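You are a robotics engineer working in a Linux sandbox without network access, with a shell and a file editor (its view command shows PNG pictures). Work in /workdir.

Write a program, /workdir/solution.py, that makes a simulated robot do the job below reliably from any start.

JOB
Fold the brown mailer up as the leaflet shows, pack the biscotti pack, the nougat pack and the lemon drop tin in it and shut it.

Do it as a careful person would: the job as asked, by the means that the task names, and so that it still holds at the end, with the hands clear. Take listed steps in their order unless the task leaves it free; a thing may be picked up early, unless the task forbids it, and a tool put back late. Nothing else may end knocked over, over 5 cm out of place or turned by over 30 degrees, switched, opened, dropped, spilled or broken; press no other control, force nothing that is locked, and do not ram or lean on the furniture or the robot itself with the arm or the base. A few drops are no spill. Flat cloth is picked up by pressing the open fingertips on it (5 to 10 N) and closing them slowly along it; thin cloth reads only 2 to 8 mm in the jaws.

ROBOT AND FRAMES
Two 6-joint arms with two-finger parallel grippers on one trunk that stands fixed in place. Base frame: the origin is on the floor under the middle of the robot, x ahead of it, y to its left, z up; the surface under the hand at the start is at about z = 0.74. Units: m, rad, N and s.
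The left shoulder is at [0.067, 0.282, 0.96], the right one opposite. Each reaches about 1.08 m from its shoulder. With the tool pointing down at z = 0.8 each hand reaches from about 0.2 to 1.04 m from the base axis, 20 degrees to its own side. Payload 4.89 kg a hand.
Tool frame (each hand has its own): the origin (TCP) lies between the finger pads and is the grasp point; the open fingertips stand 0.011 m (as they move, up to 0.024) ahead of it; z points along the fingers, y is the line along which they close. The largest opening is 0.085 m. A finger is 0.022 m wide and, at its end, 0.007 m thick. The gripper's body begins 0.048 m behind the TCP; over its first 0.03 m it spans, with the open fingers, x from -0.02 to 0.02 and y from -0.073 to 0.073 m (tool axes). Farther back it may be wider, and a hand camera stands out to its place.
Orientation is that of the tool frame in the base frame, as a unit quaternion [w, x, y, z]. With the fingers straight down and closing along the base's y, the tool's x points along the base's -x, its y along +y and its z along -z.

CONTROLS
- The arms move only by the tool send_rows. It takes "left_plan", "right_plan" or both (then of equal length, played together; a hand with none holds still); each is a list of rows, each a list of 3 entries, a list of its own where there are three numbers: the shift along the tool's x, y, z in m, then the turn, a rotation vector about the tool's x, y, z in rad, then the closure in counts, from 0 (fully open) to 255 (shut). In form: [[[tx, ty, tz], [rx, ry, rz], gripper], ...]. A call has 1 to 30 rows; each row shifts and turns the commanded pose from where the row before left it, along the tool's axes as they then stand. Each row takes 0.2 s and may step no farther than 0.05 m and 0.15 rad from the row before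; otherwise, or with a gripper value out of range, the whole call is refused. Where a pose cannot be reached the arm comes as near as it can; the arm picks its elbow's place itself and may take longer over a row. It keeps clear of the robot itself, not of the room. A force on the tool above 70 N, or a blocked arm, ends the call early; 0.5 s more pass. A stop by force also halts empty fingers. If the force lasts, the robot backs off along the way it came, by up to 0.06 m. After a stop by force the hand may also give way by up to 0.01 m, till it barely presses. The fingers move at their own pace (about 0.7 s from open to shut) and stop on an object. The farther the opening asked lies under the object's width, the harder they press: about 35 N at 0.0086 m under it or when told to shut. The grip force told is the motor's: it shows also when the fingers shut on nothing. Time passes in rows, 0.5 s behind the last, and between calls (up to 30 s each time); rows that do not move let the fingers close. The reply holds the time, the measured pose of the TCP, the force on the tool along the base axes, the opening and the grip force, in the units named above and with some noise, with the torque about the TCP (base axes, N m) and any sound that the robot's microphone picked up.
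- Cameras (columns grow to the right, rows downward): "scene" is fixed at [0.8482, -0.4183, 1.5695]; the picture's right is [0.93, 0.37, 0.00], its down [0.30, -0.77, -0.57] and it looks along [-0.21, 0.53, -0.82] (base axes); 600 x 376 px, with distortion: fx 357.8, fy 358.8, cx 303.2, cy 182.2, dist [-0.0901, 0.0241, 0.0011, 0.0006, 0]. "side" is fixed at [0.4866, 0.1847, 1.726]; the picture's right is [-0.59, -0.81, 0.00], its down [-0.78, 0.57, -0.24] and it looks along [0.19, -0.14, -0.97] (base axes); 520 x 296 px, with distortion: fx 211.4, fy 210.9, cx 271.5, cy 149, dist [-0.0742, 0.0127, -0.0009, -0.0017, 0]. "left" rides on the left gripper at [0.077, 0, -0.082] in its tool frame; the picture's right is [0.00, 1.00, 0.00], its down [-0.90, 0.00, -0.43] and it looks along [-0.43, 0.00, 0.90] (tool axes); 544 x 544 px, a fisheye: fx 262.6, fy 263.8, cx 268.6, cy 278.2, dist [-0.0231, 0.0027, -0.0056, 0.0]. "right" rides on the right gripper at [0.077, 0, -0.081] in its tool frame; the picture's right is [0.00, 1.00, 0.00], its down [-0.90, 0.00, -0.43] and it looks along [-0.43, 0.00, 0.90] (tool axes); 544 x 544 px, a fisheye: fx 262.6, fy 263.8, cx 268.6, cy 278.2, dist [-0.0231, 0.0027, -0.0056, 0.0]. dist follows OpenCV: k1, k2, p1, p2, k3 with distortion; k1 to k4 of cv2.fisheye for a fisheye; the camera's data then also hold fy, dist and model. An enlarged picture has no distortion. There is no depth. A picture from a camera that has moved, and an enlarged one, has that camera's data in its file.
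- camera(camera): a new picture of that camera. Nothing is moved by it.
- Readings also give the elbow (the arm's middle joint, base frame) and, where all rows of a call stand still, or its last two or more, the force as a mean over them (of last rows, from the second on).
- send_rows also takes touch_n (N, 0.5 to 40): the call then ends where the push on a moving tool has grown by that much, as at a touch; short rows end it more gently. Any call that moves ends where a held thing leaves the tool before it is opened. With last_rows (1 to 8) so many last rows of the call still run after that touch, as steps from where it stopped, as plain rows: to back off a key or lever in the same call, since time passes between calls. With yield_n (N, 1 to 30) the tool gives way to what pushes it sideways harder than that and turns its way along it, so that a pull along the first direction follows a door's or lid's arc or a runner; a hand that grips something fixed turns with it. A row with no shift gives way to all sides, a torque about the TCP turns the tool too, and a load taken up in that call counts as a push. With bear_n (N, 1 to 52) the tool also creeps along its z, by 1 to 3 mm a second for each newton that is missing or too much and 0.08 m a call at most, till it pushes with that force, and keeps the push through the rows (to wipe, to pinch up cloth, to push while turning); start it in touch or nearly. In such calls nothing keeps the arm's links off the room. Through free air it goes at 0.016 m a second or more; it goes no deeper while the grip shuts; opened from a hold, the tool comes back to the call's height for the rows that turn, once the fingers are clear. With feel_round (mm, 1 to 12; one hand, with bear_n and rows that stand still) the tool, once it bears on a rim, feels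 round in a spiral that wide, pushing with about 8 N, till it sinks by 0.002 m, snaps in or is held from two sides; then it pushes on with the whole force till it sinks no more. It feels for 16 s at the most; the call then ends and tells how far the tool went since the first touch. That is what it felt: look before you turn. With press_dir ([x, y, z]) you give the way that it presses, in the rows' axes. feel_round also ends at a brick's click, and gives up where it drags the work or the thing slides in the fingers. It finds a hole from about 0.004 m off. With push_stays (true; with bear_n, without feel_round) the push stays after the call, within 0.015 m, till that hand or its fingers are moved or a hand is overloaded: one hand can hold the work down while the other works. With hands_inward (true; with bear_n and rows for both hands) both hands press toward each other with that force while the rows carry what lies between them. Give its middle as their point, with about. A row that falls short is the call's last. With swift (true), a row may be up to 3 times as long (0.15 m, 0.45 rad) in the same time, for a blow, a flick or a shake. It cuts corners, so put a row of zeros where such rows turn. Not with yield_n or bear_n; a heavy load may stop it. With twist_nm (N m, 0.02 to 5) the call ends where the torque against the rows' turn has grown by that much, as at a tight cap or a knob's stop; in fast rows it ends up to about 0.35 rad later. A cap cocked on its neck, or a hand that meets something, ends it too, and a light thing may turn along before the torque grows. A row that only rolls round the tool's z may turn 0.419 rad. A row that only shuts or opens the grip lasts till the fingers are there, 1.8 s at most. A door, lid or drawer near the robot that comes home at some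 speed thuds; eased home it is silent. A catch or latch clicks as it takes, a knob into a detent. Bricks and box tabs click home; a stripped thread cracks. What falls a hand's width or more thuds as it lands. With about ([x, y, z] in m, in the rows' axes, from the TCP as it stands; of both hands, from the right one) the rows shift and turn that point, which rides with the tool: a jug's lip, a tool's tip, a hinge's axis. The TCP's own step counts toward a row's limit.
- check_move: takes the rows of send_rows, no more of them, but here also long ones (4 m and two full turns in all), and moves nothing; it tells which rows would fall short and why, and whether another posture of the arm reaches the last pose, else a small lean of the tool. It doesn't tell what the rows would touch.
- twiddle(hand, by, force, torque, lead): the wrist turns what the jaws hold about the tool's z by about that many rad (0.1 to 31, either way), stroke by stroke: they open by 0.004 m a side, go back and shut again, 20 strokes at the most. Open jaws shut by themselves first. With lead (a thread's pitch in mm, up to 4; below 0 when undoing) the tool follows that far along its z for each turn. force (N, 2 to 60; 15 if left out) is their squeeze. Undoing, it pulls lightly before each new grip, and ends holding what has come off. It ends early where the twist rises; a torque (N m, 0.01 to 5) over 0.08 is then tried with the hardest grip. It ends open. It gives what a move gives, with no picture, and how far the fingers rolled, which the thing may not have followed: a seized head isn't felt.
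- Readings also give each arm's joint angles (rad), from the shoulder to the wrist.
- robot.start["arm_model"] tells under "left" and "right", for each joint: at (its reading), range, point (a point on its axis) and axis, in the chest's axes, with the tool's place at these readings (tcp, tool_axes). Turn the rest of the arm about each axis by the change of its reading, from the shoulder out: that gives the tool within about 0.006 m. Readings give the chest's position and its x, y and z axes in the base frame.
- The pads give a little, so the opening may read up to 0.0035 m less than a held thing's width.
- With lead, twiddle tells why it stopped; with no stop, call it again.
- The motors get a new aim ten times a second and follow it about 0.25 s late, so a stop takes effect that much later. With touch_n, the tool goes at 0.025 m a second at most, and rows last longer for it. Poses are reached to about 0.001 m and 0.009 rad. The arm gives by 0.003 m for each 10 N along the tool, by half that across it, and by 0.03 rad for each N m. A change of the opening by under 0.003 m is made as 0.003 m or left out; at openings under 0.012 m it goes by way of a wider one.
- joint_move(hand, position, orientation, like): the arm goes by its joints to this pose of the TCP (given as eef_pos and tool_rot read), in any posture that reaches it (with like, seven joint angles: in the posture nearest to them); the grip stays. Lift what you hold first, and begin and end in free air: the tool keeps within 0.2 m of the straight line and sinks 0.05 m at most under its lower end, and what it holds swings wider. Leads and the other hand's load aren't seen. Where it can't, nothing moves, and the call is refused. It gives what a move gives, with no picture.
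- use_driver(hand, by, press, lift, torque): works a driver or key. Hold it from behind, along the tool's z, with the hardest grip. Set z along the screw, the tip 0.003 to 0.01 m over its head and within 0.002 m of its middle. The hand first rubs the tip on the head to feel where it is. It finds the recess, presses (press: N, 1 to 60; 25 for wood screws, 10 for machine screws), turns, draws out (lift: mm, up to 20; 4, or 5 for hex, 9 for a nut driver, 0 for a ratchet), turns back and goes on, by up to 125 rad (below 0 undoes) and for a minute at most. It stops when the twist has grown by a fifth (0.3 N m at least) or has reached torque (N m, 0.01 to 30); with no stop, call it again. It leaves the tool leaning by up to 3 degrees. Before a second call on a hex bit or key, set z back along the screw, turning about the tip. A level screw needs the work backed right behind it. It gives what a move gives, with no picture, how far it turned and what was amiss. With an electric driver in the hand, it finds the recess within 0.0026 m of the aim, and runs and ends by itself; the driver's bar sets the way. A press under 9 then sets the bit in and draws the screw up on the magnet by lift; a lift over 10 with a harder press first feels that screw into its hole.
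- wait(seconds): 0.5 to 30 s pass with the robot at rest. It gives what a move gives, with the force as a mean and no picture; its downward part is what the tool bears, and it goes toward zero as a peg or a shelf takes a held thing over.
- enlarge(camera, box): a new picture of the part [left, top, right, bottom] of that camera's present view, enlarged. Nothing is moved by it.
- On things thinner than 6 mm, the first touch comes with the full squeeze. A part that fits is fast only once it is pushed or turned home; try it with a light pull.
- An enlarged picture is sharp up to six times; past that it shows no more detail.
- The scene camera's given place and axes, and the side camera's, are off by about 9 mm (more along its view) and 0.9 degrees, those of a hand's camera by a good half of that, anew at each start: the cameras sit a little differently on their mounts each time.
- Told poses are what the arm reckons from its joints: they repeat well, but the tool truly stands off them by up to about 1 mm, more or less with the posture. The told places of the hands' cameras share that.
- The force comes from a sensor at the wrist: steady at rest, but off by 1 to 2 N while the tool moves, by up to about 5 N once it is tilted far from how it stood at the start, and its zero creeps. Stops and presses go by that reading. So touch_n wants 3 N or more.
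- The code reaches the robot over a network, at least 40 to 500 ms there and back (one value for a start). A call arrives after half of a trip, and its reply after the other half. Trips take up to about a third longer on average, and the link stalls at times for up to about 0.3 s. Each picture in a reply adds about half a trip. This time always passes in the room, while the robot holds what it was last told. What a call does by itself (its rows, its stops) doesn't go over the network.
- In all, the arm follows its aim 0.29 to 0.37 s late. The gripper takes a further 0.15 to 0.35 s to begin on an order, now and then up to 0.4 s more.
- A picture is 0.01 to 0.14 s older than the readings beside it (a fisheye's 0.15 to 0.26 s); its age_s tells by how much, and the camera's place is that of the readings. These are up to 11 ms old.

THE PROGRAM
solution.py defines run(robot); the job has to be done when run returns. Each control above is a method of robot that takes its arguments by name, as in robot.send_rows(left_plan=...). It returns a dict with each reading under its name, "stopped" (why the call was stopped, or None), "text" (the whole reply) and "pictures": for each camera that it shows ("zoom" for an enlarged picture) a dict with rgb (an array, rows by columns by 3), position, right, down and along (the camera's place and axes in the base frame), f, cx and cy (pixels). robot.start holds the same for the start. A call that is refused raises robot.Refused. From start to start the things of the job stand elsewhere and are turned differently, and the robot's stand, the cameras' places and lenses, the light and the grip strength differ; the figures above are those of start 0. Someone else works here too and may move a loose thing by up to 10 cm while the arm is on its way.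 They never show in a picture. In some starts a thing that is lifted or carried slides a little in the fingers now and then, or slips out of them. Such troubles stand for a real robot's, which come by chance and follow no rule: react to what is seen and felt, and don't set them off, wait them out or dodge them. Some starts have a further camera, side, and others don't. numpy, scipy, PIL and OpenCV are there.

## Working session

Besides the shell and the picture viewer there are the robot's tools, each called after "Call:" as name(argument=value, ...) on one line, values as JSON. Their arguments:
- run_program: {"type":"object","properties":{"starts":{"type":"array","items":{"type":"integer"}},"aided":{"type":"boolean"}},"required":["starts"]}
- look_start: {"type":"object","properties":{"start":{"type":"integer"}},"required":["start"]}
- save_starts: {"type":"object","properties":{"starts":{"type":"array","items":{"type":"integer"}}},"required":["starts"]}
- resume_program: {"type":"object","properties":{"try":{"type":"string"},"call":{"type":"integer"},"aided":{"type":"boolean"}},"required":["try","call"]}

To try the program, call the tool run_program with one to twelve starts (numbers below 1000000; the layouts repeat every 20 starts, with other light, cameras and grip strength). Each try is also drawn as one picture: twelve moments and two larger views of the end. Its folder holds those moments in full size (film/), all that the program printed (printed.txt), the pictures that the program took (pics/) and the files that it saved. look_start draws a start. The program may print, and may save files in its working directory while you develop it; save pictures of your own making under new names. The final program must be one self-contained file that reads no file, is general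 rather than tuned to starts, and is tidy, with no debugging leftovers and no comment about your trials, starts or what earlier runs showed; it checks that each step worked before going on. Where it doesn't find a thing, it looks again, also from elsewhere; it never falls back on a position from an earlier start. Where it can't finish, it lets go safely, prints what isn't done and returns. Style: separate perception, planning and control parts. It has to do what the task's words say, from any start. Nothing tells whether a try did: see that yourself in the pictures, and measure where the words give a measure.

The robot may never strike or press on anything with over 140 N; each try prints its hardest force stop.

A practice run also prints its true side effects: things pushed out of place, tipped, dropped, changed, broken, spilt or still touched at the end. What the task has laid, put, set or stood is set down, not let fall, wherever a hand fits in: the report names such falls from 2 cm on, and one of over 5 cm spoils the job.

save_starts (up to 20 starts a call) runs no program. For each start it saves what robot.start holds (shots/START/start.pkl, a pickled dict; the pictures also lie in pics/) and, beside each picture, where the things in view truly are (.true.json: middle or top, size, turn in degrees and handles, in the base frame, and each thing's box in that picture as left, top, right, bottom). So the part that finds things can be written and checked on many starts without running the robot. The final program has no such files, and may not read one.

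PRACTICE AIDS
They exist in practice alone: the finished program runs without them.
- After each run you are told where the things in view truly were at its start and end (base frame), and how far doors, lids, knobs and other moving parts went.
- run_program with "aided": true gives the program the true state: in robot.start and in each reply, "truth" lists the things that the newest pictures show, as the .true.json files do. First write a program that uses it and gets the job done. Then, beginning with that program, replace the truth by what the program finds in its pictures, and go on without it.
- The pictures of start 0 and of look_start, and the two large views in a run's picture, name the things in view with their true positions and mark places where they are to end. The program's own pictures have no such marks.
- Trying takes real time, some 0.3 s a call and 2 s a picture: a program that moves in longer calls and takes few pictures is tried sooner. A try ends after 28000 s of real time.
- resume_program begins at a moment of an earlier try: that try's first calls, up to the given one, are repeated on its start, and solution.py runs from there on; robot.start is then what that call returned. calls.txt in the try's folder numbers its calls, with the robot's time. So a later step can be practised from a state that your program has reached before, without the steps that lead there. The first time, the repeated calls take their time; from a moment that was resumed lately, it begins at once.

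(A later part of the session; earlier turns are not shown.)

```bash
cd /workdir && ls && wc -l src/*
```

```text
bak
dev
pics
runs
shots
solution.py
src
start0
tmp
  138 src/a_basics.py
   99 src/b_things.py
  332 src/c_perception.py
  302 src/d_planning.py
  162 src/e_control.py
  617 src/f_job.py
 1650 total
```

```bash
cd /workdir && cat src/f_job.py
```

```text
# ======================================================================================================
# The job
# ======================================================================================================

TABLE_HEIGHT = 740.0
LOW, HIGH = 140.0, 275.0


class Job:
    """Each step can start over from hands that are clear of the work."""

    def __init__(self, robot):
        self.arms, self.eyes = Arms(robot), Eyes(robot)
        self.faults = (Trouble, robot.Refused, ValueError, cv2.error)
        self.z, self.table, self.workplace = TABLE_HEIGHT, None, None
        self.mailer, self.goods, self.packed, self.first_seat = None, {}, [], np.nan

    def plan(self):
        """The steps in their order, each with the folds that it works on."""
        walls, lid = ("front", "back"), ("lid", "left wing", "right wing")
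        side = {hand: (*walls, hand + " outer", hand + " top", hand + " inner") for hand in HANDS}
        return [("find the mailer and the goods", self.survey, ()),
                ("bring the blank to the workplace", self.calibrate_fixed, ()),
                ("fold the front wall up", self.fold_front, ("front",)),
                ("fold the back wall up", self.fold_back, walls),
                *[(f"fold the {hand} ears in", partial(self.fold_ears, hand), walls) for hand in (RIGHT, LEFT)],
                *[(f"roll and lock the {hand} wall", partial(self.fold_side, hand), side[hand]) for hand in (RIGHT, LEFT)],
                ("lean the lid back", self.open_lid, ("lid",)),
                *[(f"pack the {shape.name}", partial(self.pack, shape), ("lid",)) for shape in GOODS],
                *[(f"fold the {hand} wing in", partial(self.fold_wing, hand), lid) for hand in HANDS],
                ("fold the tuck flap", self.fold_tuck, (*lid, "tuck")),
                ("shut the lid", self.shut_lid, (*lid, "tuck"))]

    def attempt(self, what, step, folds, tries=8):
        for _ in range(tries):
            try:
                if self.workplace:
                    self.set_up()
                step()
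                return True
            except self.faults as fault:
                print(f"While trying to {what}: {fault}.")
            with suppress(*self.faults):
                self.let_go()
                if self.workplace:
                    self.look(*folds)
        return False

    def let_go(self):
        """Puts down or releases what the hands hold and takes them clear of the work."""
        arms = self.arms
        goods = {hand: shape for hand in HANDS for shape in GOODS if arms.holds[hand] == shape.name}
        arms.holds = {hand: arms.holds[hand] if hand in goods else None for hand in HANDS}
        for hand in sorted(HANDS, key=arms.gripping):
            arms.resync(hand)
            if hand in goods:
                self.put_aside(hand, goods[hand])
            elif arms.gripping(hand) or arms.aim[hand].tip()[2] < self.z + 190:
                with suppress(Trouble):
                    if arms.gripping(hand):
                        arms.grip(hand, 50 if arms.opening(hand) < 2 * CARD else OPEN)
                    arms.go(hand, arms.aim[hand].backed(70), step=15)
                    arms.resync(hand)
        if self.workplace:
            self.stand_aside()

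    def stand_aside(self):
        self.arms.travel({hand: aside(self.box, hand, 200, OPEN) for hand in HANDS}, self.ceiling())

    def set_up(self):
        """Clears the workplace and brings the mailer there, again whenever someone has moved things."""
        for _ in range(16):
            flat, zone = self.angle("front") < 45, self.zone()
            in_the_way = [shape for shape in GOODS if np.any(zone & footprint(shape, self.goods[shape]))]
            if in_the_way and self.angle("left outer") < 80:
                self.let_go()
                self.put_aside(self.pick(in_the_way[0]), in_the_way[0])
            elif self.box.near(self.place(), *((15, 4) if flat else (30, 8))):
                return
            elif flat:
                self.slide_blank()
            else:
                self.carry_mailer()
        raise Trouble("the mailer does not get to the workplace")

    # ---- looking ----

    @property
    def box(self):
        return frame_of(self.mailer)

    def angle(self, name):
        return self.mailer.get(name, 0.0)

    def place(self):
        return self.workplace if self.angle("front") < 45 else folding_place(self.workplace)

    def zone(self):
        return zone_of_work(blank_path(self.table, self.box, self.place()))

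    def ceiling(self):
        """The height at which the fingertips pass over everything."""
        return self.z + (HIGH if self.angle("back") > 5 else LOW)

    def in_tray(self, state):
        return self.angle("left outer") > 80 and np.all(np.abs(self.box.local(frame_of(state).origin)[:2]) < (HALF_X, HALF_Y))

    def look(self, *angles):
        """Updates the mailer's place, the named fold angles and the place of any good that has been moved."""
        views = self.eyes.plain() + self.eyes.enlarged(self.box.point([0, 40, 50]), 250)
        self.mailer = follow(MAILER, self.mailer, views, angles)
        for shape, state in self.goods.items():
            own, bare = shares(shape, state, views)
            if shape not in self.packed and shape.name not in self.arms.holds.values() and bare > own + 300:
                self.goods[shape] = self.seek(shape, views) or state

    def look_around(self, point):
        views = []
        for outward in (90, -60):
            self.arms.travel({hand: lookout(hand, point, outward) for hand in HANDS}, self.z + HIGH)
            views += self.eyes.plain()
        return views

    def look_inside(self, hand):
        above = self.box.pose([SIDE[hand] * -50, -5, 150], axes(-Z, SIDE[hand] * X), 60)
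        self.arms.travel({hand: above, other(hand): aside(self.box, other(hand), HIGH)}, self.ceiling())
        self.look()
        return self.eyes.plain([hand])

    def approach(self, goals, *angles):
        """Takes the hands to poses that depend on the mailer's place, which a look from there has to confirm."""
        box = self.box
        self.arms.travel(goals(box), self.ceiling())
        self.look(*angles)
        require(self.box.near(box, 10, 4), "the mailer has been moved")
        return self.box

    def survey(self):
        def blank_in(views):
            return find(MAILER, views, self.z, grown(table_top(views, self.z)[1], 60))

        views = self.eyes.plain()
        blank = blank_in(views)
        for ahead in (450, 650):
            if blank is None:
                views += self.look_around([ahead, 0, self.z])
                blank = blank_in(views)
        require(blank, "the mailer is not in sight")
        middle = frame_of(blank).point(45 * Y)
        spot = bare_spot(Table(views, self.z, blank), middle - 200 * Y)
        self.arms.travel({RIGHT: Frame(spot, 0).pose(25 * Z, axes(-Z, -X))}, self.z + HIGH)
        self.z = self.arms.feel(RIGHT, 55)
        views = self.look_around(middle * [1, 0.5, 0] + self.z * Z)
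        blank = blank_in(views)
        require(blank, "the mailer is not in sight")
        self.mailer = self.eyes.calibrate(blank, views, HANDS)
        self.calibrate_fixed()
        self.table = Table(views, self.z, self.mailer)
        for shape in GOODS:
            self.locate(shape, views)
        self.table = Table(views, self.z, self.mailer, self.goods)
        self.workplace = choose_workplace(self.table, self.z)

    def calibrate_fixed(self):
        views = self.eyes.plain() + self.eyes.enlarged(self.box.point(45 * Y), 260)
        self.mailer = self.eyes.calibrate(self.mailer, views, self.eyes.fixed)

    def seek(self, shape, views):
        """A good's state on the table or in the tray, if the views show it."""
        state = find(shape, views, self.z, self.table.top & ~self.table.fixed)
        if state and self.in_tray(state):
            return confirm(shape, {**state, "z": self.z + SPOTS[shape][2]}, views, z=10)
        return state

    def locate(self, shape, views):
        """Finds a good where it was, else anywhere in view, else from other places."""
        state = shape in self.goods and confirm(shape, self.goods[shape], views) or self.seek(shape, views)
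        if not state and self.angle("left outer") > 80:
            state = self.seek(shape, self.look_inside(RIGHT))
        for side in (0, 150, -100):
            state = state or self.seek(shape, self.look_around([520, side, self.z]))
        require(state, f"the {shape.name} is not in sight")
        self.goods[shape] = state
        return frame_of(state)

    # ---- handling the goods ----

    def pick(self, shape):
        """Grips a good from above and lifts it a little; returns the hand."""
        arms = self.arms
        for _ in range(6):
            state = self.goods[shape]
            place, inside = frame_of(state), self.in_tray(state)
            hand = LEFT if place.origin[1] > self.box.origin[1] else RIGHT
            if inside:
                grip = grasp(hand, shape, Frame(place.origin, self.box.yaw) if shape is TIN else place, 12)
            else:
                others = [footprint(s, self.goods[s]) for s in GOODS if s is not shape]
                grip = free_grasp(hand, shape, state, distance_to(np.any(others + [self.table.fixed], axis=0)))
            arms.travel({hand: grip.shifted(75 * Z), other(hand): aside(self.box, other(hand), HIGH)}, self.ceiling())
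            if not self.locate(shape, self.eyes.plain([hand])).near(place, 3, 4, shape.period):
                continue
            arms.travel({hand: grip.shifted(30 * Z)}, self.ceiling())
            free = arms.shift(hand, -30 * Z, touch_n=4)
            own, bare = shares(shape, self.goods[shape], self.eyes.plain([hand]))
            if free and bare < 0.2 * own:
                arms.clasp(hand, shape.name, shape.width)
                self.first_seat = self.seat(hand, shape)
                arms.shift(hand, 16 * Z, step=8)
                return hand
            arms.shift(hand, 70 * Z)
        raise Trouble(f"the {shape.name} cannot be gripped")

    def seat(self, hand, shape):
        """How far toward the camera a held good is seen to sit in the fingers; NaN if that cannot be seen."""
        now = self.arms.aim[hand]
        sole = now.p - grasp(hand, shape, Frame(0 * Z, 0)).p
        seen = confirm(shape, state_of(Frame(sole, heading(now.R[:, 0]))), self.eyes.plain([hand]), z=4)
        return (frame_of(seen).origin - sole) @ now.R[:, 0] if seen else np.nan

    def placing(self, hand, shape, place):
        """The pose that puts a held good at a place, allowing for how far it has slid in the fingers."""
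        goal, slid = grasp(hand, shape, place), self.seat(hand, shape) - self.first_seat
        return goal.shifted(-slid * goal.R[:, 0] if abs(slid) > 1.5 else 0).opened(self.arms.aim[hand].opening)

    def set_down(self, hand, shape, place):
        """Lowers a held good until it rests and lets go of it."""
        arms, pose = self.arms, self.placing(hand, shape, place)
        arms.arrive({hand: [pose.shifted((arms.aim[hand].p - pose.p) * Z), pose.shifted(14 * Z)]}, step=14)
        for _ in range(3):
            if arms.go(hand, pose.shifted(-Z), touch_n=4):
                break
        arms.grip(hand, shape.width + 6)
        self.goods[shape] = state_of(place)
        arms.shift(hand, 75 * Z, step=20)

    def put_aside(self, hand, shape):
        arms, place = self.arms, parking_place(self.table, self.zone(), shape, self.goods)
        above = grasp(hand, shape, place).opened(arms.aim[hand].opening).shifted(32 * Z)
        arms.travel({hand: above}, self.z + 37 if self.angle("front") < 45 else self.ceiling())
        self.set_down(hand, shape, place)
        self.locate(shape, self.eyes.plain([hand]))

    def pack(self, shape):
        """Lays a good at its spot, where it leaves the wings and the tuck flap room along the walls."""
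        def spot():
            return Frame(self.box.point(SPOTS[shape]), self.box.yaw)

        arms, hand = self.arms, self.pick(shape)
        s, over = SIDE[hand], (78 - SPOTS[shape][2]) * Z
        if not self.in_tray(self.goods[shape]):
            beside = grasp(hand, shape, spot()).shifted(over + (s * 235 - SPOTS[shape][0]) * self.box.R[:, 0])
            in_the_clear = s * self.box.local(arms.aim[hand].p)[0] > 200
            arms.travel({hand: beside.opened(arms.aim[hand].opening)}, self.z + 37 if in_the_clear else self.ceiling())
            self.look()
        arms.travel({hand: self.placing(hand, shape, spot()).shifted(over)}, self.z + 83)
        self.look()
        self.set_down(hand, shape, spot())
        views = self.look_inside(hand)
        self.goods[shape] = confirm(shape, state_of(spot()), views) or self.seek(shape, views) or state_of(spot())
        require(np.all(extent(shape, self.goods[shape], self.box) < (86, 44)), f"the {shape.name} does not lie right")
        self.packed.append(shape)

    # ---- moving the mailer ----

    def slide_blank(self):
        """Takes the flat blank lightly between two pads that rest on the table and leads it toward the workplace."""
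        arms, box = self.arms, self.box
        span, frames = first_stroke(self.table, blank_path(self.table, box, self.workplace))
        require(len(frames) > 1, "the hands find no hold on the blank")
        arms.travel(between_pads(box, span, 70, 6), self.ceiling())
        self.look()
        if not self.box.near(box, 4, 1.5):
            return
        box = self.box
        arms.arrive(between_pads(box, span, 7, 6), step=20)
        idle = arms.force(LEFT) - arms.force(RIGHT)
        ground = {hand: arms.feel(hand, 14) - self.z - 0.7 for hand in HANDS}
        require(abs(ground[LEFT] - ground[RIGHT]) < 3.5, "a finger stands on the blank")

        def lead(*stages):
            pairs = [between_pads(frame, span, height, play) for frame, height, play in stages]
            arms.move({hand: [pair[hand].shifted(ground[hand] * Z) for pair in pairs] for hand in HANDS})

        lead((box, 0, 4), (box, 0, 2))
        for play in np.arange(0.5, -4.1, -0.75):
            lead((box, 0, play), (box, 0, play))
            if (arms.force(LEFT) - arms.force(RIGHT) - idle) @ box.R @ span[1] / 2 > 6:
                break
        lead(*[(frame, 0, play) for frame in frames[1:] + frames[-1:]], (frames[-1], 0, 5), (frames[-1], 20, 5), (frames[-1], 90, 5))
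        self.mailer.update(state_of(frames[-1]))
        self.stand_aside()
        self.look()

    def carry_mailer(self):
        """Draws the mailer to the workplace by its front wall."""
        self.let_go()
        self.take_front(RIGHT, 25, 0)
        self.arms.go(RIGHT, carried(self.arms.aim[RIGHT], self.box, self.place()), step=10)
        self.mailer.update(state_of(self.place()))
        self.let_go()
        self.look("front")

    # ---- front and back wall ----

    def hold_base(self, hand, newton):
        self.arms.arrive({hand: on_base(self.box, hand, 20)})
< truncated lines 310-315 >
... self.z + LOW)

    def prise_front(self):
        """Lifts the front wall's end off the table by the friction of a pad that presses on its edge."""
        arms, box = self.arms, self.box
        arms.arrive({RIGHT: [at_front_edge(box, 70), at_front_edge(box, 7)]})
        require(arms.feel(RIGHT, 14) < self.z + 2, "the finger stands on the front wall")
        arms.shift(RIGHT, box.R @ (7 * Y), step=2.5)
        arms.bear(RIGHT, box.R @ Y, 15)
        stages = (0, 10, 22, 35, 48)
        for a, b in zip(stages, stages[1:]):
            arms.bear(RIGHT, box.R @ -PRISED.along((a + b) / 2), 15, box.R @ (PRISED.at(b, WALL) - PRISED.at(a, WALL)), 3)
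        arms.ease(RIGHT, box.R @ PRISED.along(48))
        self.mailer["front"] = 15
        self.look("front")

    def raise_front(self):
        """While the left hand holds the base down, the right one gets under the front wall and pinches it."""
        arms = self.arms
        box = self.approach(lambda box: {LEFT: on_base(box, LEFT, 60), RIGHT: at_front_edge(box, 60)}, "front")
        self.hold_base(LEFT, 38)
        self.look("front")
        require(self.box.near(box, 6, 3), "the mailer has been moved")
        for _ in range(3):
            if self.angle("front") < 11:
                self.prise_front()
        require(self.angle("front") >= 11, "the front wall does not come up")
        box = self.box
        ramp = [cradle(box, PRISED, WALL, deg, 58, X, 36, 14) for deg in (19, 30, 40, 50, 58)]
        arms.arrive({RIGHT: [ramp[0].shifted(box.R @ [0, -25, up]) for up in (50, 0)]})
        arms.go(RIGHT, ramp, step=6)
        arms.go(RIGHT, front_grip(box, RIGHT, 58).opened(36), step=3)
        arms.pinch(RIGHT, "front wall")
        self.mailer["front"] = 58
        self.leave_base(LEFT)

    def fold_front(self):
        """The crease springs back by about half, so it is bent well past square and held there."""
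        if self.angle("front") < 45:
            self.raise_front()
        self.take_front(RIGHT, 25, 0)
        arms, box = self.arms, self.box
        arms.go(RIGHT, [front_grip(box, RIGHT, deg, radius=38) for deg in steps(self.angle("front"), 142, 7)])
        arms.wait(10)
        arms.go(RIGHT, [front_grip(box, RIGHT, deg, radius=38) for deg in steps(142, 90, 7)])
        self.mailer["front"] = 90
        self.look()

    def take_front(self, hand, x=50, lean=18):
        """Pinches the front wall and holds it upright."""
        arms = self.arms
        if arms.holds[hand] != "front wall":
            grip = lambda box, deg: front_grip(box, hand, deg, x, lean)
            box = self.approach(lambda box: {hand: grip(box, self.angle("front")).opened(40).backed(60)}, "front", "back")
            arms.go(hand, grip(box, self.angle("front")).opened(40), step=15)
            arms.pinch(hand, "front wall")
            arms.go(hand, [grip(box, deg) for deg in steps(self.angle("front"), 90, 4)])
            self.mailer["front"] = 90

    def raise_back(self):
        """The right hand hoists the blank so that a left finger gets under the lid and raises it with the back wall."""
        arms = self.arms
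        self.take_front(RIGHT, 25, 0)
        box, down = self.box, arms.aim[RIGHT]
        half, up = (down.shifted(box.R @ by) for by in ([0, 5, 55], [0, 19, 110]))
        beside = under_lid(box, 7.5).shifted(box.R @ (-40 * X))
        arms.move({RIGHT: [half, up], LEFT: beside.shifted(70 * Z)}, step=20)
        arms.arrive({LEFT: beside})
        arms.go(LEFT, under_lid(box, 7.5), step=10)
        arms.go(RIGHT, [half, down], step=15)
        arms.withdraw(RIGHT, 30, 60)
        arms.arrive({RIGHT: on_base(box, RIGHT, 110)})
        self.hold_base(RIGHT, 30)
        self.mailer.update(front=82, back=8)
        self.look("back")
        require(self.box.near(box, 12, 5) and self.angle("back") > 3, "the lid does not rest on the finger")
        box = self.box
        arms.go(LEFT, [under_lid(box, deg) for deg in steps(7.5, 90, 5)])
        self.mailer["back"] = 45
        arms.shift(LEFT, box.R @ (41 * Y), step=15)
        arms.pinch(LEFT, "lid")
        self.leave_base(RIGHT)

    def fold_back(self):
        if self.angle("back") < 35:
            self.raise_back()
        else:
            self.take_lid()
        arms = self.arms
        upright = arms.aim[LEFT].shifted(1.5 * Z)
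        arms.go(LEFT, [swung(self.box, BACK, upright, deg) for deg in [0, *steps(0, 53, 6), *steps(53, -15, 6)]])
        arms.withdraw(LEFT, 50, 70)
        self.mailer["back"] = 64
        self.look("front", "back", "lid")
        require(self.angle("back") > 52, "the back wall does not stay up")

    # ---- ears and side walls ----

    def push_flap(self, hand, behind, to, seconds):
        """Folds a small flap with the shut fingertips; `behind` gives their pose for its angle and a stand-off."""
        arms = self.arms
        start, end = behind(0, 19), behind(80, 24)
        arms.arrive({hand: [start.backed(90).shifted(40 * Z), start.backed(45)]})
        arms.go(hand, start, step=25)
        arms.go(hand, [behind(deg, CARD / 2) for deg in steps(0, to, 10)])
        arms.wait(seconds)
        arms.go(hand, [behind(deg, CARD / 2) for deg in steps(to, 80, 13)] + [end, end.backed(75)])

    def fold_ears(self, hand):
        self.take_front(other(hand))
        if self.arms.holds[hand]:
            self.arms.withdraw(hand)
        for name, wall in (("back", BACK), ("front", FRONT)):
            ear = f"{hand} {name} ear"
            self.look("back")
            self.push_flap(hand, lambda deg, off: behind_ear(self.box, hand, wall, self.angle(name), deg, off), 148, 6)
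            self.mailer[ear] = 83
        ears = f"{hand} back ear", f"{hand} front ear"
        self.look("back", *ears)
        require(min(map(self.angle, ears)) > 40, "an ear does not stay folded")

    def take_lid(self):
        """The left hand pinches the lid and holds the back wall upright."""
        arms = self.arms
        grip = lambda box: lid_grip(box, LEFT, self.angle("back")).opened(OPEN)
        box = self.approach(lambda box: {LEFT: grip(box).backed(70)}, "back")
        arms.go(LEFT, grip(box), step=15)
        arms.pinch(LEFT, "lid")
        arms.go(LEFT, [lid_grip(box, LEFT, deg) for deg in steps(self.angle("back"), 90, 4)] + [lid_grip(box, LEFT, 90).shifted(-Z)])
        self.mailer["back"] = 90

    def take_wall(self, hand):
        """Clamps a finished side wall from above."""
        if self.arms.holds[hand] != "side wall":
            box = self.approach(lambda box: {hand: straddle(box, hand, 80, 90, 30, 45)})
            self.arms.go(hand, straddle(box, hand, 80, 33, 30, 45), step=12)
            self.arms.go(hand, straddle(box, hand, 94.7, 33, SHUT, 45).opened(30))
            self.arms.pinch(hand, "side wall", 9)

    def raise_side(self, hand):
        """The other hand hoists the tray so that a finger gets under the flap, which is then pinched and swung up."""
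        arms, box, holder, side = self.arms, self.box, other(hand), side_crease(hand)
        under, down = cradle(box, side, 121.3, 11.5, 45, -Y, 40, 25), arms.aim[holder]
        beside = under.shifted(box.R @ (45 * side.out))
        arms.travel({hand: beside.shifted(70 * Z)}, self.z + LOW)
        arms.go(holder, down.shifted(46 * Z), step=15)
        arms.arrive({hand: beside})
        arms.go(hand, under, step=10)
        arms.go(holder, down, step=12)
        arms.go(hand, side_grip(box, hand, 13, 45).opened(40), step=5)
        arms.pinch(hand, "side flap")
        arms.go(hand, [side_grip(box, hand, deg, np.interp(deg, [13, 92], [45, 95])) for deg in steps(13, 92, 5)]
                + [side_grip(box, hand, deg, deg + 3) for deg in steps(92, 62, 7)])
        arms.withdraw(hand, 50, 60)
        self.mailer.update({hand + " outer": 44, hand + " top": 0, hand + " inner": 3})
        self.look(hand + " outer")

    def roll_side(self, hand):
        """The open hand stands the outer wall up, rolls the inner wall over the ears and clamps the two."""
        arms = self.arms
        stages = STAND_UP if self.angle(hand + " top") + self.angle(hand + " inner") < 50 else STAND_UP_AGAIN
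        path = [straddle(self.box, hand, *stage) for stage in stages]
        arms.arrive({hand: path[:2]})
        arms.go(hand, path[2:], step=10)
        self.mailer.update({hand + name: 54 for name in (" outer", " top", " inner")})
        for stage in ROLL_IN:
            arms.go(hand, straddle(self.box, hand, *stage), step=4)
        arms.pinch(hand, "side wall", 9)

    def lock_side(self, hand):
        """The other hand presses the wall's top down until the tabs click into the base."""
        arms, box, helper, s = self.arms, self.box, other(hand), SIDE[hand]
        top = on_wall_top(box, hand, 93.5, 72)
        away = top.shifted(box.R @ [-s * 130, -20, 60])
        arms.withdraw(helper, 40, 90)
        arms.go(helper, arms.aim[helper].shifted(box.R @ [0, -70, 10]).opened(SHUT))
        arms.arrive({helper: [away, top.shifted(box.R @ [-s * 40, -5, 20]), top]}, step=25)
        arms.go(helper, on_wall_top(box, hand, 93.5, 62), step=3)
        for newton in (15, 25, 35, 45, 52):
            if arms.clicks < 2 or newton < 40:
                arms.bear(helper, -Z, newton, rows=6)
        arms.grip(hand, 13)
        arms.pinch(hand, "side wall", 9)
        arms.ease(helper)
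        arms.go(helper, away)
        require(arms.clicks >= 2, "the tabs do not click home")

    def fold_side(self, hand):
        if self.angle(hand + " outer") < 80:
            self.hold_for_side(hand)
            if self.angle(hand + " outer") < 30:
                self.raise_side(hand)
            self.arms.clicks = 0
            self.roll_side(hand)
            self.lock_side(hand)
        self.mailer.update({hand + name: 90 for name in (" outer", " top", " inner", " front ear", " back ear")}, front=89, back=89)

    def hold_for_side(self, hand):
        """The other hand holds the tray so that the back wall stands upright."""
        if hand == RIGHT:
            self.take_lid()
            if self.arms.holds[RIGHT]:
                self.arms.withdraw(RIGHT)
        else:
            self.take_wall(RIGHT)
        self.look("front", hand + " outer")

    # ---- the lid ----

    def take_top(self, hand):
        """Pinches the lid's far end from above, or the tuck flap once that is folded."""
        arms, tuck = self.arms, self.angle("tuck")
        if arms.holds[hand] != "lid":
            grip = lambda box: top_grip(box, hand, self.angle("lid"), tuck if tuck > 15 else None).opened(50)
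            box = self.approach(lambda box: {hand: grip(box).backed(85)}, "lid")
            arms.go(hand, grip(box), step=20)
            arms.pinch(hand, "lid")

    def open_lid(self):
        """Bends the lid back, so that it leaves room for the hand above the tray."""
        arms = self.arms
        self.take_wall(LEFT)
        self.take_top(RIGHT)
        arms.go(RIGHT, [top_grip(self.box, RIGHT, deg) for deg in steps(self.angle("lid"), -42, 6)])
        arms.wait(4)
        arms.go(RIGHT, [top_grip(self.box, RIGHT, deg) for deg in steps(-42, -20, 6)])
        arms.withdraw(RIGHT, 40, 100)
        arms.withdraw(LEFT, 30, 90)
        arms.travel({hand: aside(self.box, hand, HIGH) for hand in HANDS}, self.ceiling())
        self.mailer["lid"] = -19
        self.look("lid")
        require(self.angle("lid") < -10, "the lid does not stay back")

    def fold_wing(self, hand):
        arms, wing = self.arms, hand + " wing"
        if arms.holds[hand]:
            arms.withdraw(hand, 40, 100)
        arms.travel({hand: aside(self.box, hand, HIGH)}, self.ceiling())
        self.take_top(other(hand))
        self.push_flap(hand, lambda deg, off: behind_wing(self.box, hand, self.angle("lid"), deg, off), 152, 7)
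        self.mailer[wing] = 89
        self.look(wing)
        require(self.angle(wing) > 70, "the wing does not stay folded")

    def hold_rim(self):
        arms, box = self.arms, self.box
        arms.arrive({RIGHT: [on_rim(box, 190, 150), on_rim(box, 135, 75), on_rim(box, 99.6, 68)]})
        arms.go(RIGHT, on_rim(box, 99.6, 61.5), step=3)
        arms.bear(RIGHT, -Z, 18)

    def fold_tuck(self):
        """Swings the flap past square while the lid leans back, which keeps the forearm off the table."""
        arms = self.arms
        self.take_top(LEFT)
        self.hold_rim()
        box, lid, tuck = self.box, self.angle("lid"), self.angle("tuck")
        arms.grip(LEFT, 20)
        arms.go(LEFT, top_grip(box, LEFT, lid, tuck).opened(20), step=15)
        arms.pinch(LEFT, "tuck flap")
        arms.go(LEFT, [top_grip(box, LEFT, np.interp(deg, [tuck, 112], [lid, -36]), deg) for deg in steps(tuck, 112, 7)])
        arms.wait(6)
        arms.go(LEFT, [top_grip(box, LEFT, np.interp(deg, [68, 112], [lid, -36]), deg) for deg in steps(112, 68, 7)])
        arms.withdraw(LEFT, 40, 60)
        self.mailer["tuck"] = 64
        self.look("lid", "tuck")
        require(self.angle("tuck") > 50, "the tuck flap does not stay folded")

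    def shut_lid(self):
        """One finger drives the lid while the other steers the tuck flap in behind the front wall."""
        if self.arms.force(RIGHT)[2] < 8:
            self.hold_rim()
        arms, box, lid, tuck = self.arms, self.box, self.angle("lid"), self.angle("tuck")
        behind, halfway = on_lid(box, lid - 10, -22, OPEN), max(42, lid)
        arms.travel({LEFT: behind.backed(60)}, self.z + 220)
        arms.go(LEFT, behind, step=15)
        arms.go(LEFT, [on_lid(box, deg, np.interp(deg, [-20, 42], [-22, -18]), OPEN) for deg in steps(lid - 10, halfway, 5)])
        require(np.linalg.norm(arms.force(LEFT)) < 15, "a wing catches on a wall")
        arms.go(LEFT, [astride(box, halfway, tuck - 6, w) for w in steps(OPEN, astride(box, halfway, tuck - 6).opening, 4)])
        arms.go(LEFT, [astride(box, halfway, deg) for deg in steps(tuck - 6, 114, 9)])
        arms.go(LEFT, [astride(box, deg, 114) for deg in steps(halfway, 67, 3)])
        narrow = arms.aim[LEFT].opening
        arms.go(LEFT, [on_lid(box, 67 + k / 2, 42 - 5 * k, narrow) for k in range(1, 9)])
        arms.go(LEFT, [on_lid(box, 72, 0, w) for w in steps(narrow, 46, 4)])
        for deg in (78, 84, 88, 90, 92, 94):
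            if np.linalg.norm(arms.force(LEFT)) < 25:
                arms.go(LEFT, on_lid(box, deg, 0, 46), step=3)
        arms.wait(8)
        arms.shift(LEFT, 120 * Z, step=10)
        arms.ease(RIGHT)
        arms.travel({hand: aside(box, hand, 200) for hand in HANDS}, self.z + LOW)
        self.mailer.update(lid=90, tuck=90)
        self.look("lid")
        require(self.angle("lid") > 86, "the lid does not stay shut")


def run(robot):
    job = Job(robot)
    plan = job.plan()
    for k, step in enumerate(plan):
        if not job.attempt(*step):
            print("Not done: " + "; ".join(what for what, _, _ in plan[k:]) + ".")
            return
    print("The mailer is folded, packed and shut.")
```

```bash
cd /workdir && cat src/e_control.py src/a_basics.py
```

```text
# ======================================================================================================
# Control
# ======================================================================================================

STIFFNESS = 3.3


class Arms:
    """Turns absolute poses into rows; keeps the commanded poses, what each hand holds and the clicks heard."""

    def __init__(self, robot):
        self.robot, self.reply, self.clicks = robot, robot.start, 0
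        self.aim = {hand: self.measured(hand).opened(OPEN) for hand in HANDS}
        self.holds = dict.fromkeys(HANDS)

    def measured(self, hand):
        w, x, y, z = self.reply[hand + "_tool_rot"]
        return Pose(np.array(self.reply[hand + "_eef_pos"]) * 1000, Rotation.from_quat([x, y, z, w]).as_matrix(),
                    self.opening(hand))

    def opening(self, hand):
        return self.reply[hand + "_opening"] * 1000

    def force(self, hand):
        return np.array(self.reply[hand + "_contact_force"])

    def resync(self, hand):
        self.aim[hand] = self.measured(hand).opened(self.aim[hand].opening)

    def wait(self, seconds):
        self.reply = self.robot.wait(seconds=seconds)

    def track(self, hand, way, step):
        poses = [self.aim[hand]]
        for b in [way] if isinstance(way, Pose) else way:
            a = poses[-1]
            swing = Rotation.from_matrix(a.R.T @ b.R).as_rotvec()
            count = 1 + int(0.999 * max(np.linalg.norm(b.p - a.p) / step, np.linalg.norm(swing) / 0.14))
            poses += [Pose(a.p + (b.p - a.p) * share, a.R @ Rotation.from_rotvec(swing * share).as_matrix(), b.opening)
                      for share in np.arange(1, count + 1) / count]
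        return poses[1:]

    def send(self, tracks, **options):
        """Plays up to 30 poses a hand and returns why the call was stopped, if it was."""
        plans = {}
        for hand, poses in tracks.items():
            plans[hand + "_plan"] = [
                [(a.R.T @ (b.p - a.p) / 1000).tolist(), Rotation.from_matrix(a.R.T @ b.R).as_rotvec().tolist(),
                 int(round(255 * (1 - np.clip(b.opening / OPEN, 0, 1))))] for a, b in zip([self.aim[hand]] + poses, poses)]
        self.reply = self.robot.send_rows(**plans, **options)
        self.clicks += sum(line.count("click") for line in self.reply["text"].splitlines() if line.startswith("heard"))
        short = "out of reach" in self.reply["text"]
        for hand, poses in tracks.items():
            self.aim[hand] = poses[-1]
            if self.reply["stopped"] or short or "bear_n" in options:
                self.resync(hand)
        require(not short, "a pose is out of reach")
        return self.reply["stopped"]

    def move(self, ways, step=40.0, **options):
        """Moves one or both hands through their poses; returns False if a touch that was asked for ended it."""
        while any(ways.values()):
            tracks = {hand: self.track(hand, way or self.aim[hand], step) for hand, way in ways.items()}
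            count = min(30, max(map(len, tracks.values())))
            stop = self.send({hand: (poses + poses[-1:] * count)[:count] for hand, poses in tracks.items()}, **options)
            if stop and "as much as was asked" in stop:
                return False
            if stop:
                require("left the tool" in stop, "a hand ran into something")
                self.check_holds()
                count = int(re.search(r"row (\d+)", stop).group(1))
            ways = {hand: poses[count:] or (poses[-1:] if stop else []) for hand, poses in tracks.items()}
        self.check_holds()
        return True

    def gripping(self, hand):
        return self.opening(hand) > 1.3 and self.reply[hand + "_finger_force"] > 2.5

    def check_holds(self):
        for hand, thing in self.holds.items():
            if thing and not self.gripping(hand):
                self.holds[hand] = None
                raise Trouble(f"the {thing} slipped from the {hand} hand")

    def go(self, hand, way, **options):
        return self.move({hand: way}, **options)

    def shift(self, hand, by, **options):
        return self.go(hand, self.aim[hand].shifted(by), **options)

    def arrive(self, ways, step=40.0):
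        """Moves through free air and makes sure that the last poses are reached."""
        ways = {hand: [way] if isinstance(way, Pose) else list(way) for hand, way in ways.items()}
        for tolerance in (2, 2, 5):
            self.move({hand: way + way[-1:] for hand, way in ways.items()}, step)
            for hand in ways:
                self.resync(hand)
            ways = {hand: way[-1:] for hand, way in ways.items() if not self.aim[hand].near(way[-1], tolerance, tolerance)}
        require(not ways, "a pose is out of reach")

    def travel(self, goals, height):
        """Goes up to a height, across with the camera turning past the robot's side, and down."""
        def raised(pose):
            return pose.shifted(max(0, height - pose.tip()[2]) * Z)

        ways = {}
        for hand, way in goals.items():
            way = [way] if isinstance(way, Pose) else list(way)
            a, b = raised(self.aim[hand]), raised(way[0])
            halfway = Pose((a.p + b.p) / 2, axes(-Z, -X), b.opening)
            roundabout = abs(heading(-a.R[:, 0]) - heading(-b.R[:, 0])) > 135
            ways[hand] = way if self.aim[hand].near(way[0].shifted((self.aim[hand].p - way[0].p) * Z), 15, 10) \
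                else [a] + [halfway] * int(roundabout) + [b] + way
        self.arrive(ways)

    def grip(self, hand, opening):
        self.holds[hand] = None
        self.go(hand, self.aim[hand].opened(opening))

    def pinch(self, hand, thing, thickness=CARD):
        self.grip(hand, SHUT)
        require(0.5 * thickness < self.opening(hand) < thickness + 4, f"the {hand} hand missed the {thing}")
        self.holds[hand] = thing

    def clasp(self, hand, thing, width):
        """Closes on a good no harder than is needed to hold it."""
        self.grip(hand, width + 4)
        for opening in width - np.array([2.0, 5.2, 8.4]):
            self.grip(hand, opening)
            if self.reply[hand + "_finger_force"] > 13:
                break
        require(self.gripping(hand), f"the {hand} hand missed the {thing}")
        self.holds[hand] = thing

    def withdraw(self, hand, opening=40, by=110):
        self.grip(hand, opening)
        self.go(hand, self.aim[hand].backed(by))

    def feel(self, hand, depth):
        """Lowers the fingertips until they just bear on something; returns its height."""
        idle, goal = self.force(hand)[2], self.aim[hand].shifted(-depth * Z)
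        while not self.go(hand, goal, touch_n=3):
            for _ in range(8):
                self.go(hand, [self.aim[hand].shifted(-0.6 * Z)] * 3)
                push = self.force(hand)[2] - idle
                if push > 1.2:
                    return self.aim[hand].sole() + push / STIFFNESS
        raise Trouble("the fingers found no ground")

    def bear(self, hand, direction, newton, by=0.0, rows=5):
        """Pushes along a direction, shifting meanwhile if asked to; the push stays until the hand moves again."""
        start = self.aim[hand]
        stop = self.send({hand: [start.shifted(np.multiply(by, (k + 1) / rows)) for k in range(rows)]},
                         bear_n=newton, push_stays=True, press_dir=(start.R.T @ unit(direction)).tolist())
        require(not stop or "left the tool" in stop, "a hand ran into something")

    def ease(self, hand, direction=Z):
        """Ends a push by drawing the hand off."""
        self.shift(hand, 35 * unit(direction), step=10)
        self.resync(hand)
"""Folds the brown mailer, packs two packs and a tin in it and shuts it.

Lengths are in millimetres and angles in degrees. The mailer's frame has its origin under the middle
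of the base, x along the length (to the robot's right at the workplace) and y toward the lid.
"""
import itertools
import re
from contextlib import suppress
from functools import partial

import cv2
import numpy as np
from scipy.ndimage import map_coordinates
from scipy.spatial.transform import Rotation

# ======================================================================================================
# Geometry
# ======================================================================================================

X, Y, Z = np.eye(3)
LEFT, RIGHT = "left", "right"
HANDS = (LEFT, RIGHT)
SIDE = {LEFT: -1.0, RIGHT: 1.0}
OPEN, SHUT = 85.0, 0.0


class Trouble(Exception):
    """A step did not work out."""


def require(condition, what):
    if not condition:
        raise Trouble(what)


def unit(v):
    v = np.asarray(v, float)
    return v / np.linalg.norm(v, axis=-1, keepdims=True)


def sin(deg):
    return np.sin(np.radians(deg))


def cos(deg):
    return np.cos(np.radians(deg))


def tan(deg):
    return np.tan(np.radians(deg))


def heading(v):
    return np.degrees(np.arctan2(v[1], v[0]))


def turn(axis, deg):
    x, y, z = unit(axis)
    cross = np.array([[0, -z, y], [z, 0, -x], [-y, x, 0]])
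    return np.eye(3) + sin(deg) * cross + (1 - cos(deg)) * cross @ cross


def wrap(deg, period=360.0):
    return (deg + period / 2) % period - period / 2


def steps(a, b, size):
    """Values from just after a up to b, at most `size` apart."""
    return np.linspace(a, b, max(1, int(np.ceil(abs(b - a) / size))) + 1)[1:]


def other(hand):
    return RIGHT if hand == LEFT else LEFT


def axes(fingers, camera):
    """Tool axes with z along `fingers` and x, the camera's side, nearest to `camera`."""
    z = unit(fingers)
    x = unit(np.asarray(camera, float) - z * np.dot(camera, z))
    return np.column_stack([x, np.cross(z, x), z])


def leaning(toward, deg):
    """The direction of fingers that point down while the hand leans toward a side."""
    return -cos(deg) * Z - sin(deg) * unit(toward)


def tip_ahead(opening):
    """How far the fingertips stand ahead of the TCP at this opening."""
    return 11.0 + 0.935 * (np.sqrt(57.1 ** 2 - (opening / 2 - 4.9) ** 2) - 43.0)


class Pose:
    """The TCP's place, the tool's axes and the jaws' opening, in the base frame."""

    def __init__(self, p, R, opening):
        self.p, self.R, self.opening = np.array(p, float), np.array(R, float), float(opening)

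    def shifted(self, by):
        return Pose(self.p + by, self.R, self.opening)

    def backed(self, by):
        return self.shifted(-by * self.R[:, 2])

    def opened(self, opening):
        return Pose(self.p, self.R, opening)

    def tip(self):
        return self.p + self.R[:, 2] * tip_ahead(self.opening)

    def sole(self):
        """The height of the lower pad's tip."""
        return self.tip()[2] - abs(self.R[2, 1]) * self.opening / 2

    def near(self, pose, distance, deg):
        return np.linalg.norm(self.p - pose.p) <= distance and np.trace(self.R.T @ pose.R) >= 1 + 2 * cos(deg)


class Frame:
    """An upright frame."""

    def __init__(self, origin, yaw):
        self.origin, self.yaw, self.R = np.array(origin, float), float(yaw), turn(Z, yaw)

    def point(self, p):
        return self.origin + np.asarray(p, float) @ self.R.T

    def local(self, p):
        return (np.asarray(p, float) - self.origin) @ self.R

    def pose(self, at, R, opening=SHUT, finger=(0, 0, 0)):
        """The pose that puts a spot of the hand (tool axes, from between the fingertips) at a place."""
        R = self.R @ R
        return Pose(self.point(at) - R @ (np.array(finger, float) + tip_ahead(opening) * Z), R, opening)

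    def near(self, frame, distance, deg, period=360.0):
        return (np.linalg.norm((self.origin - frame.origin)[:2]) <= distance
                and abs(wrap(self.yaw - frame.yaw, period)) <= deg)
```

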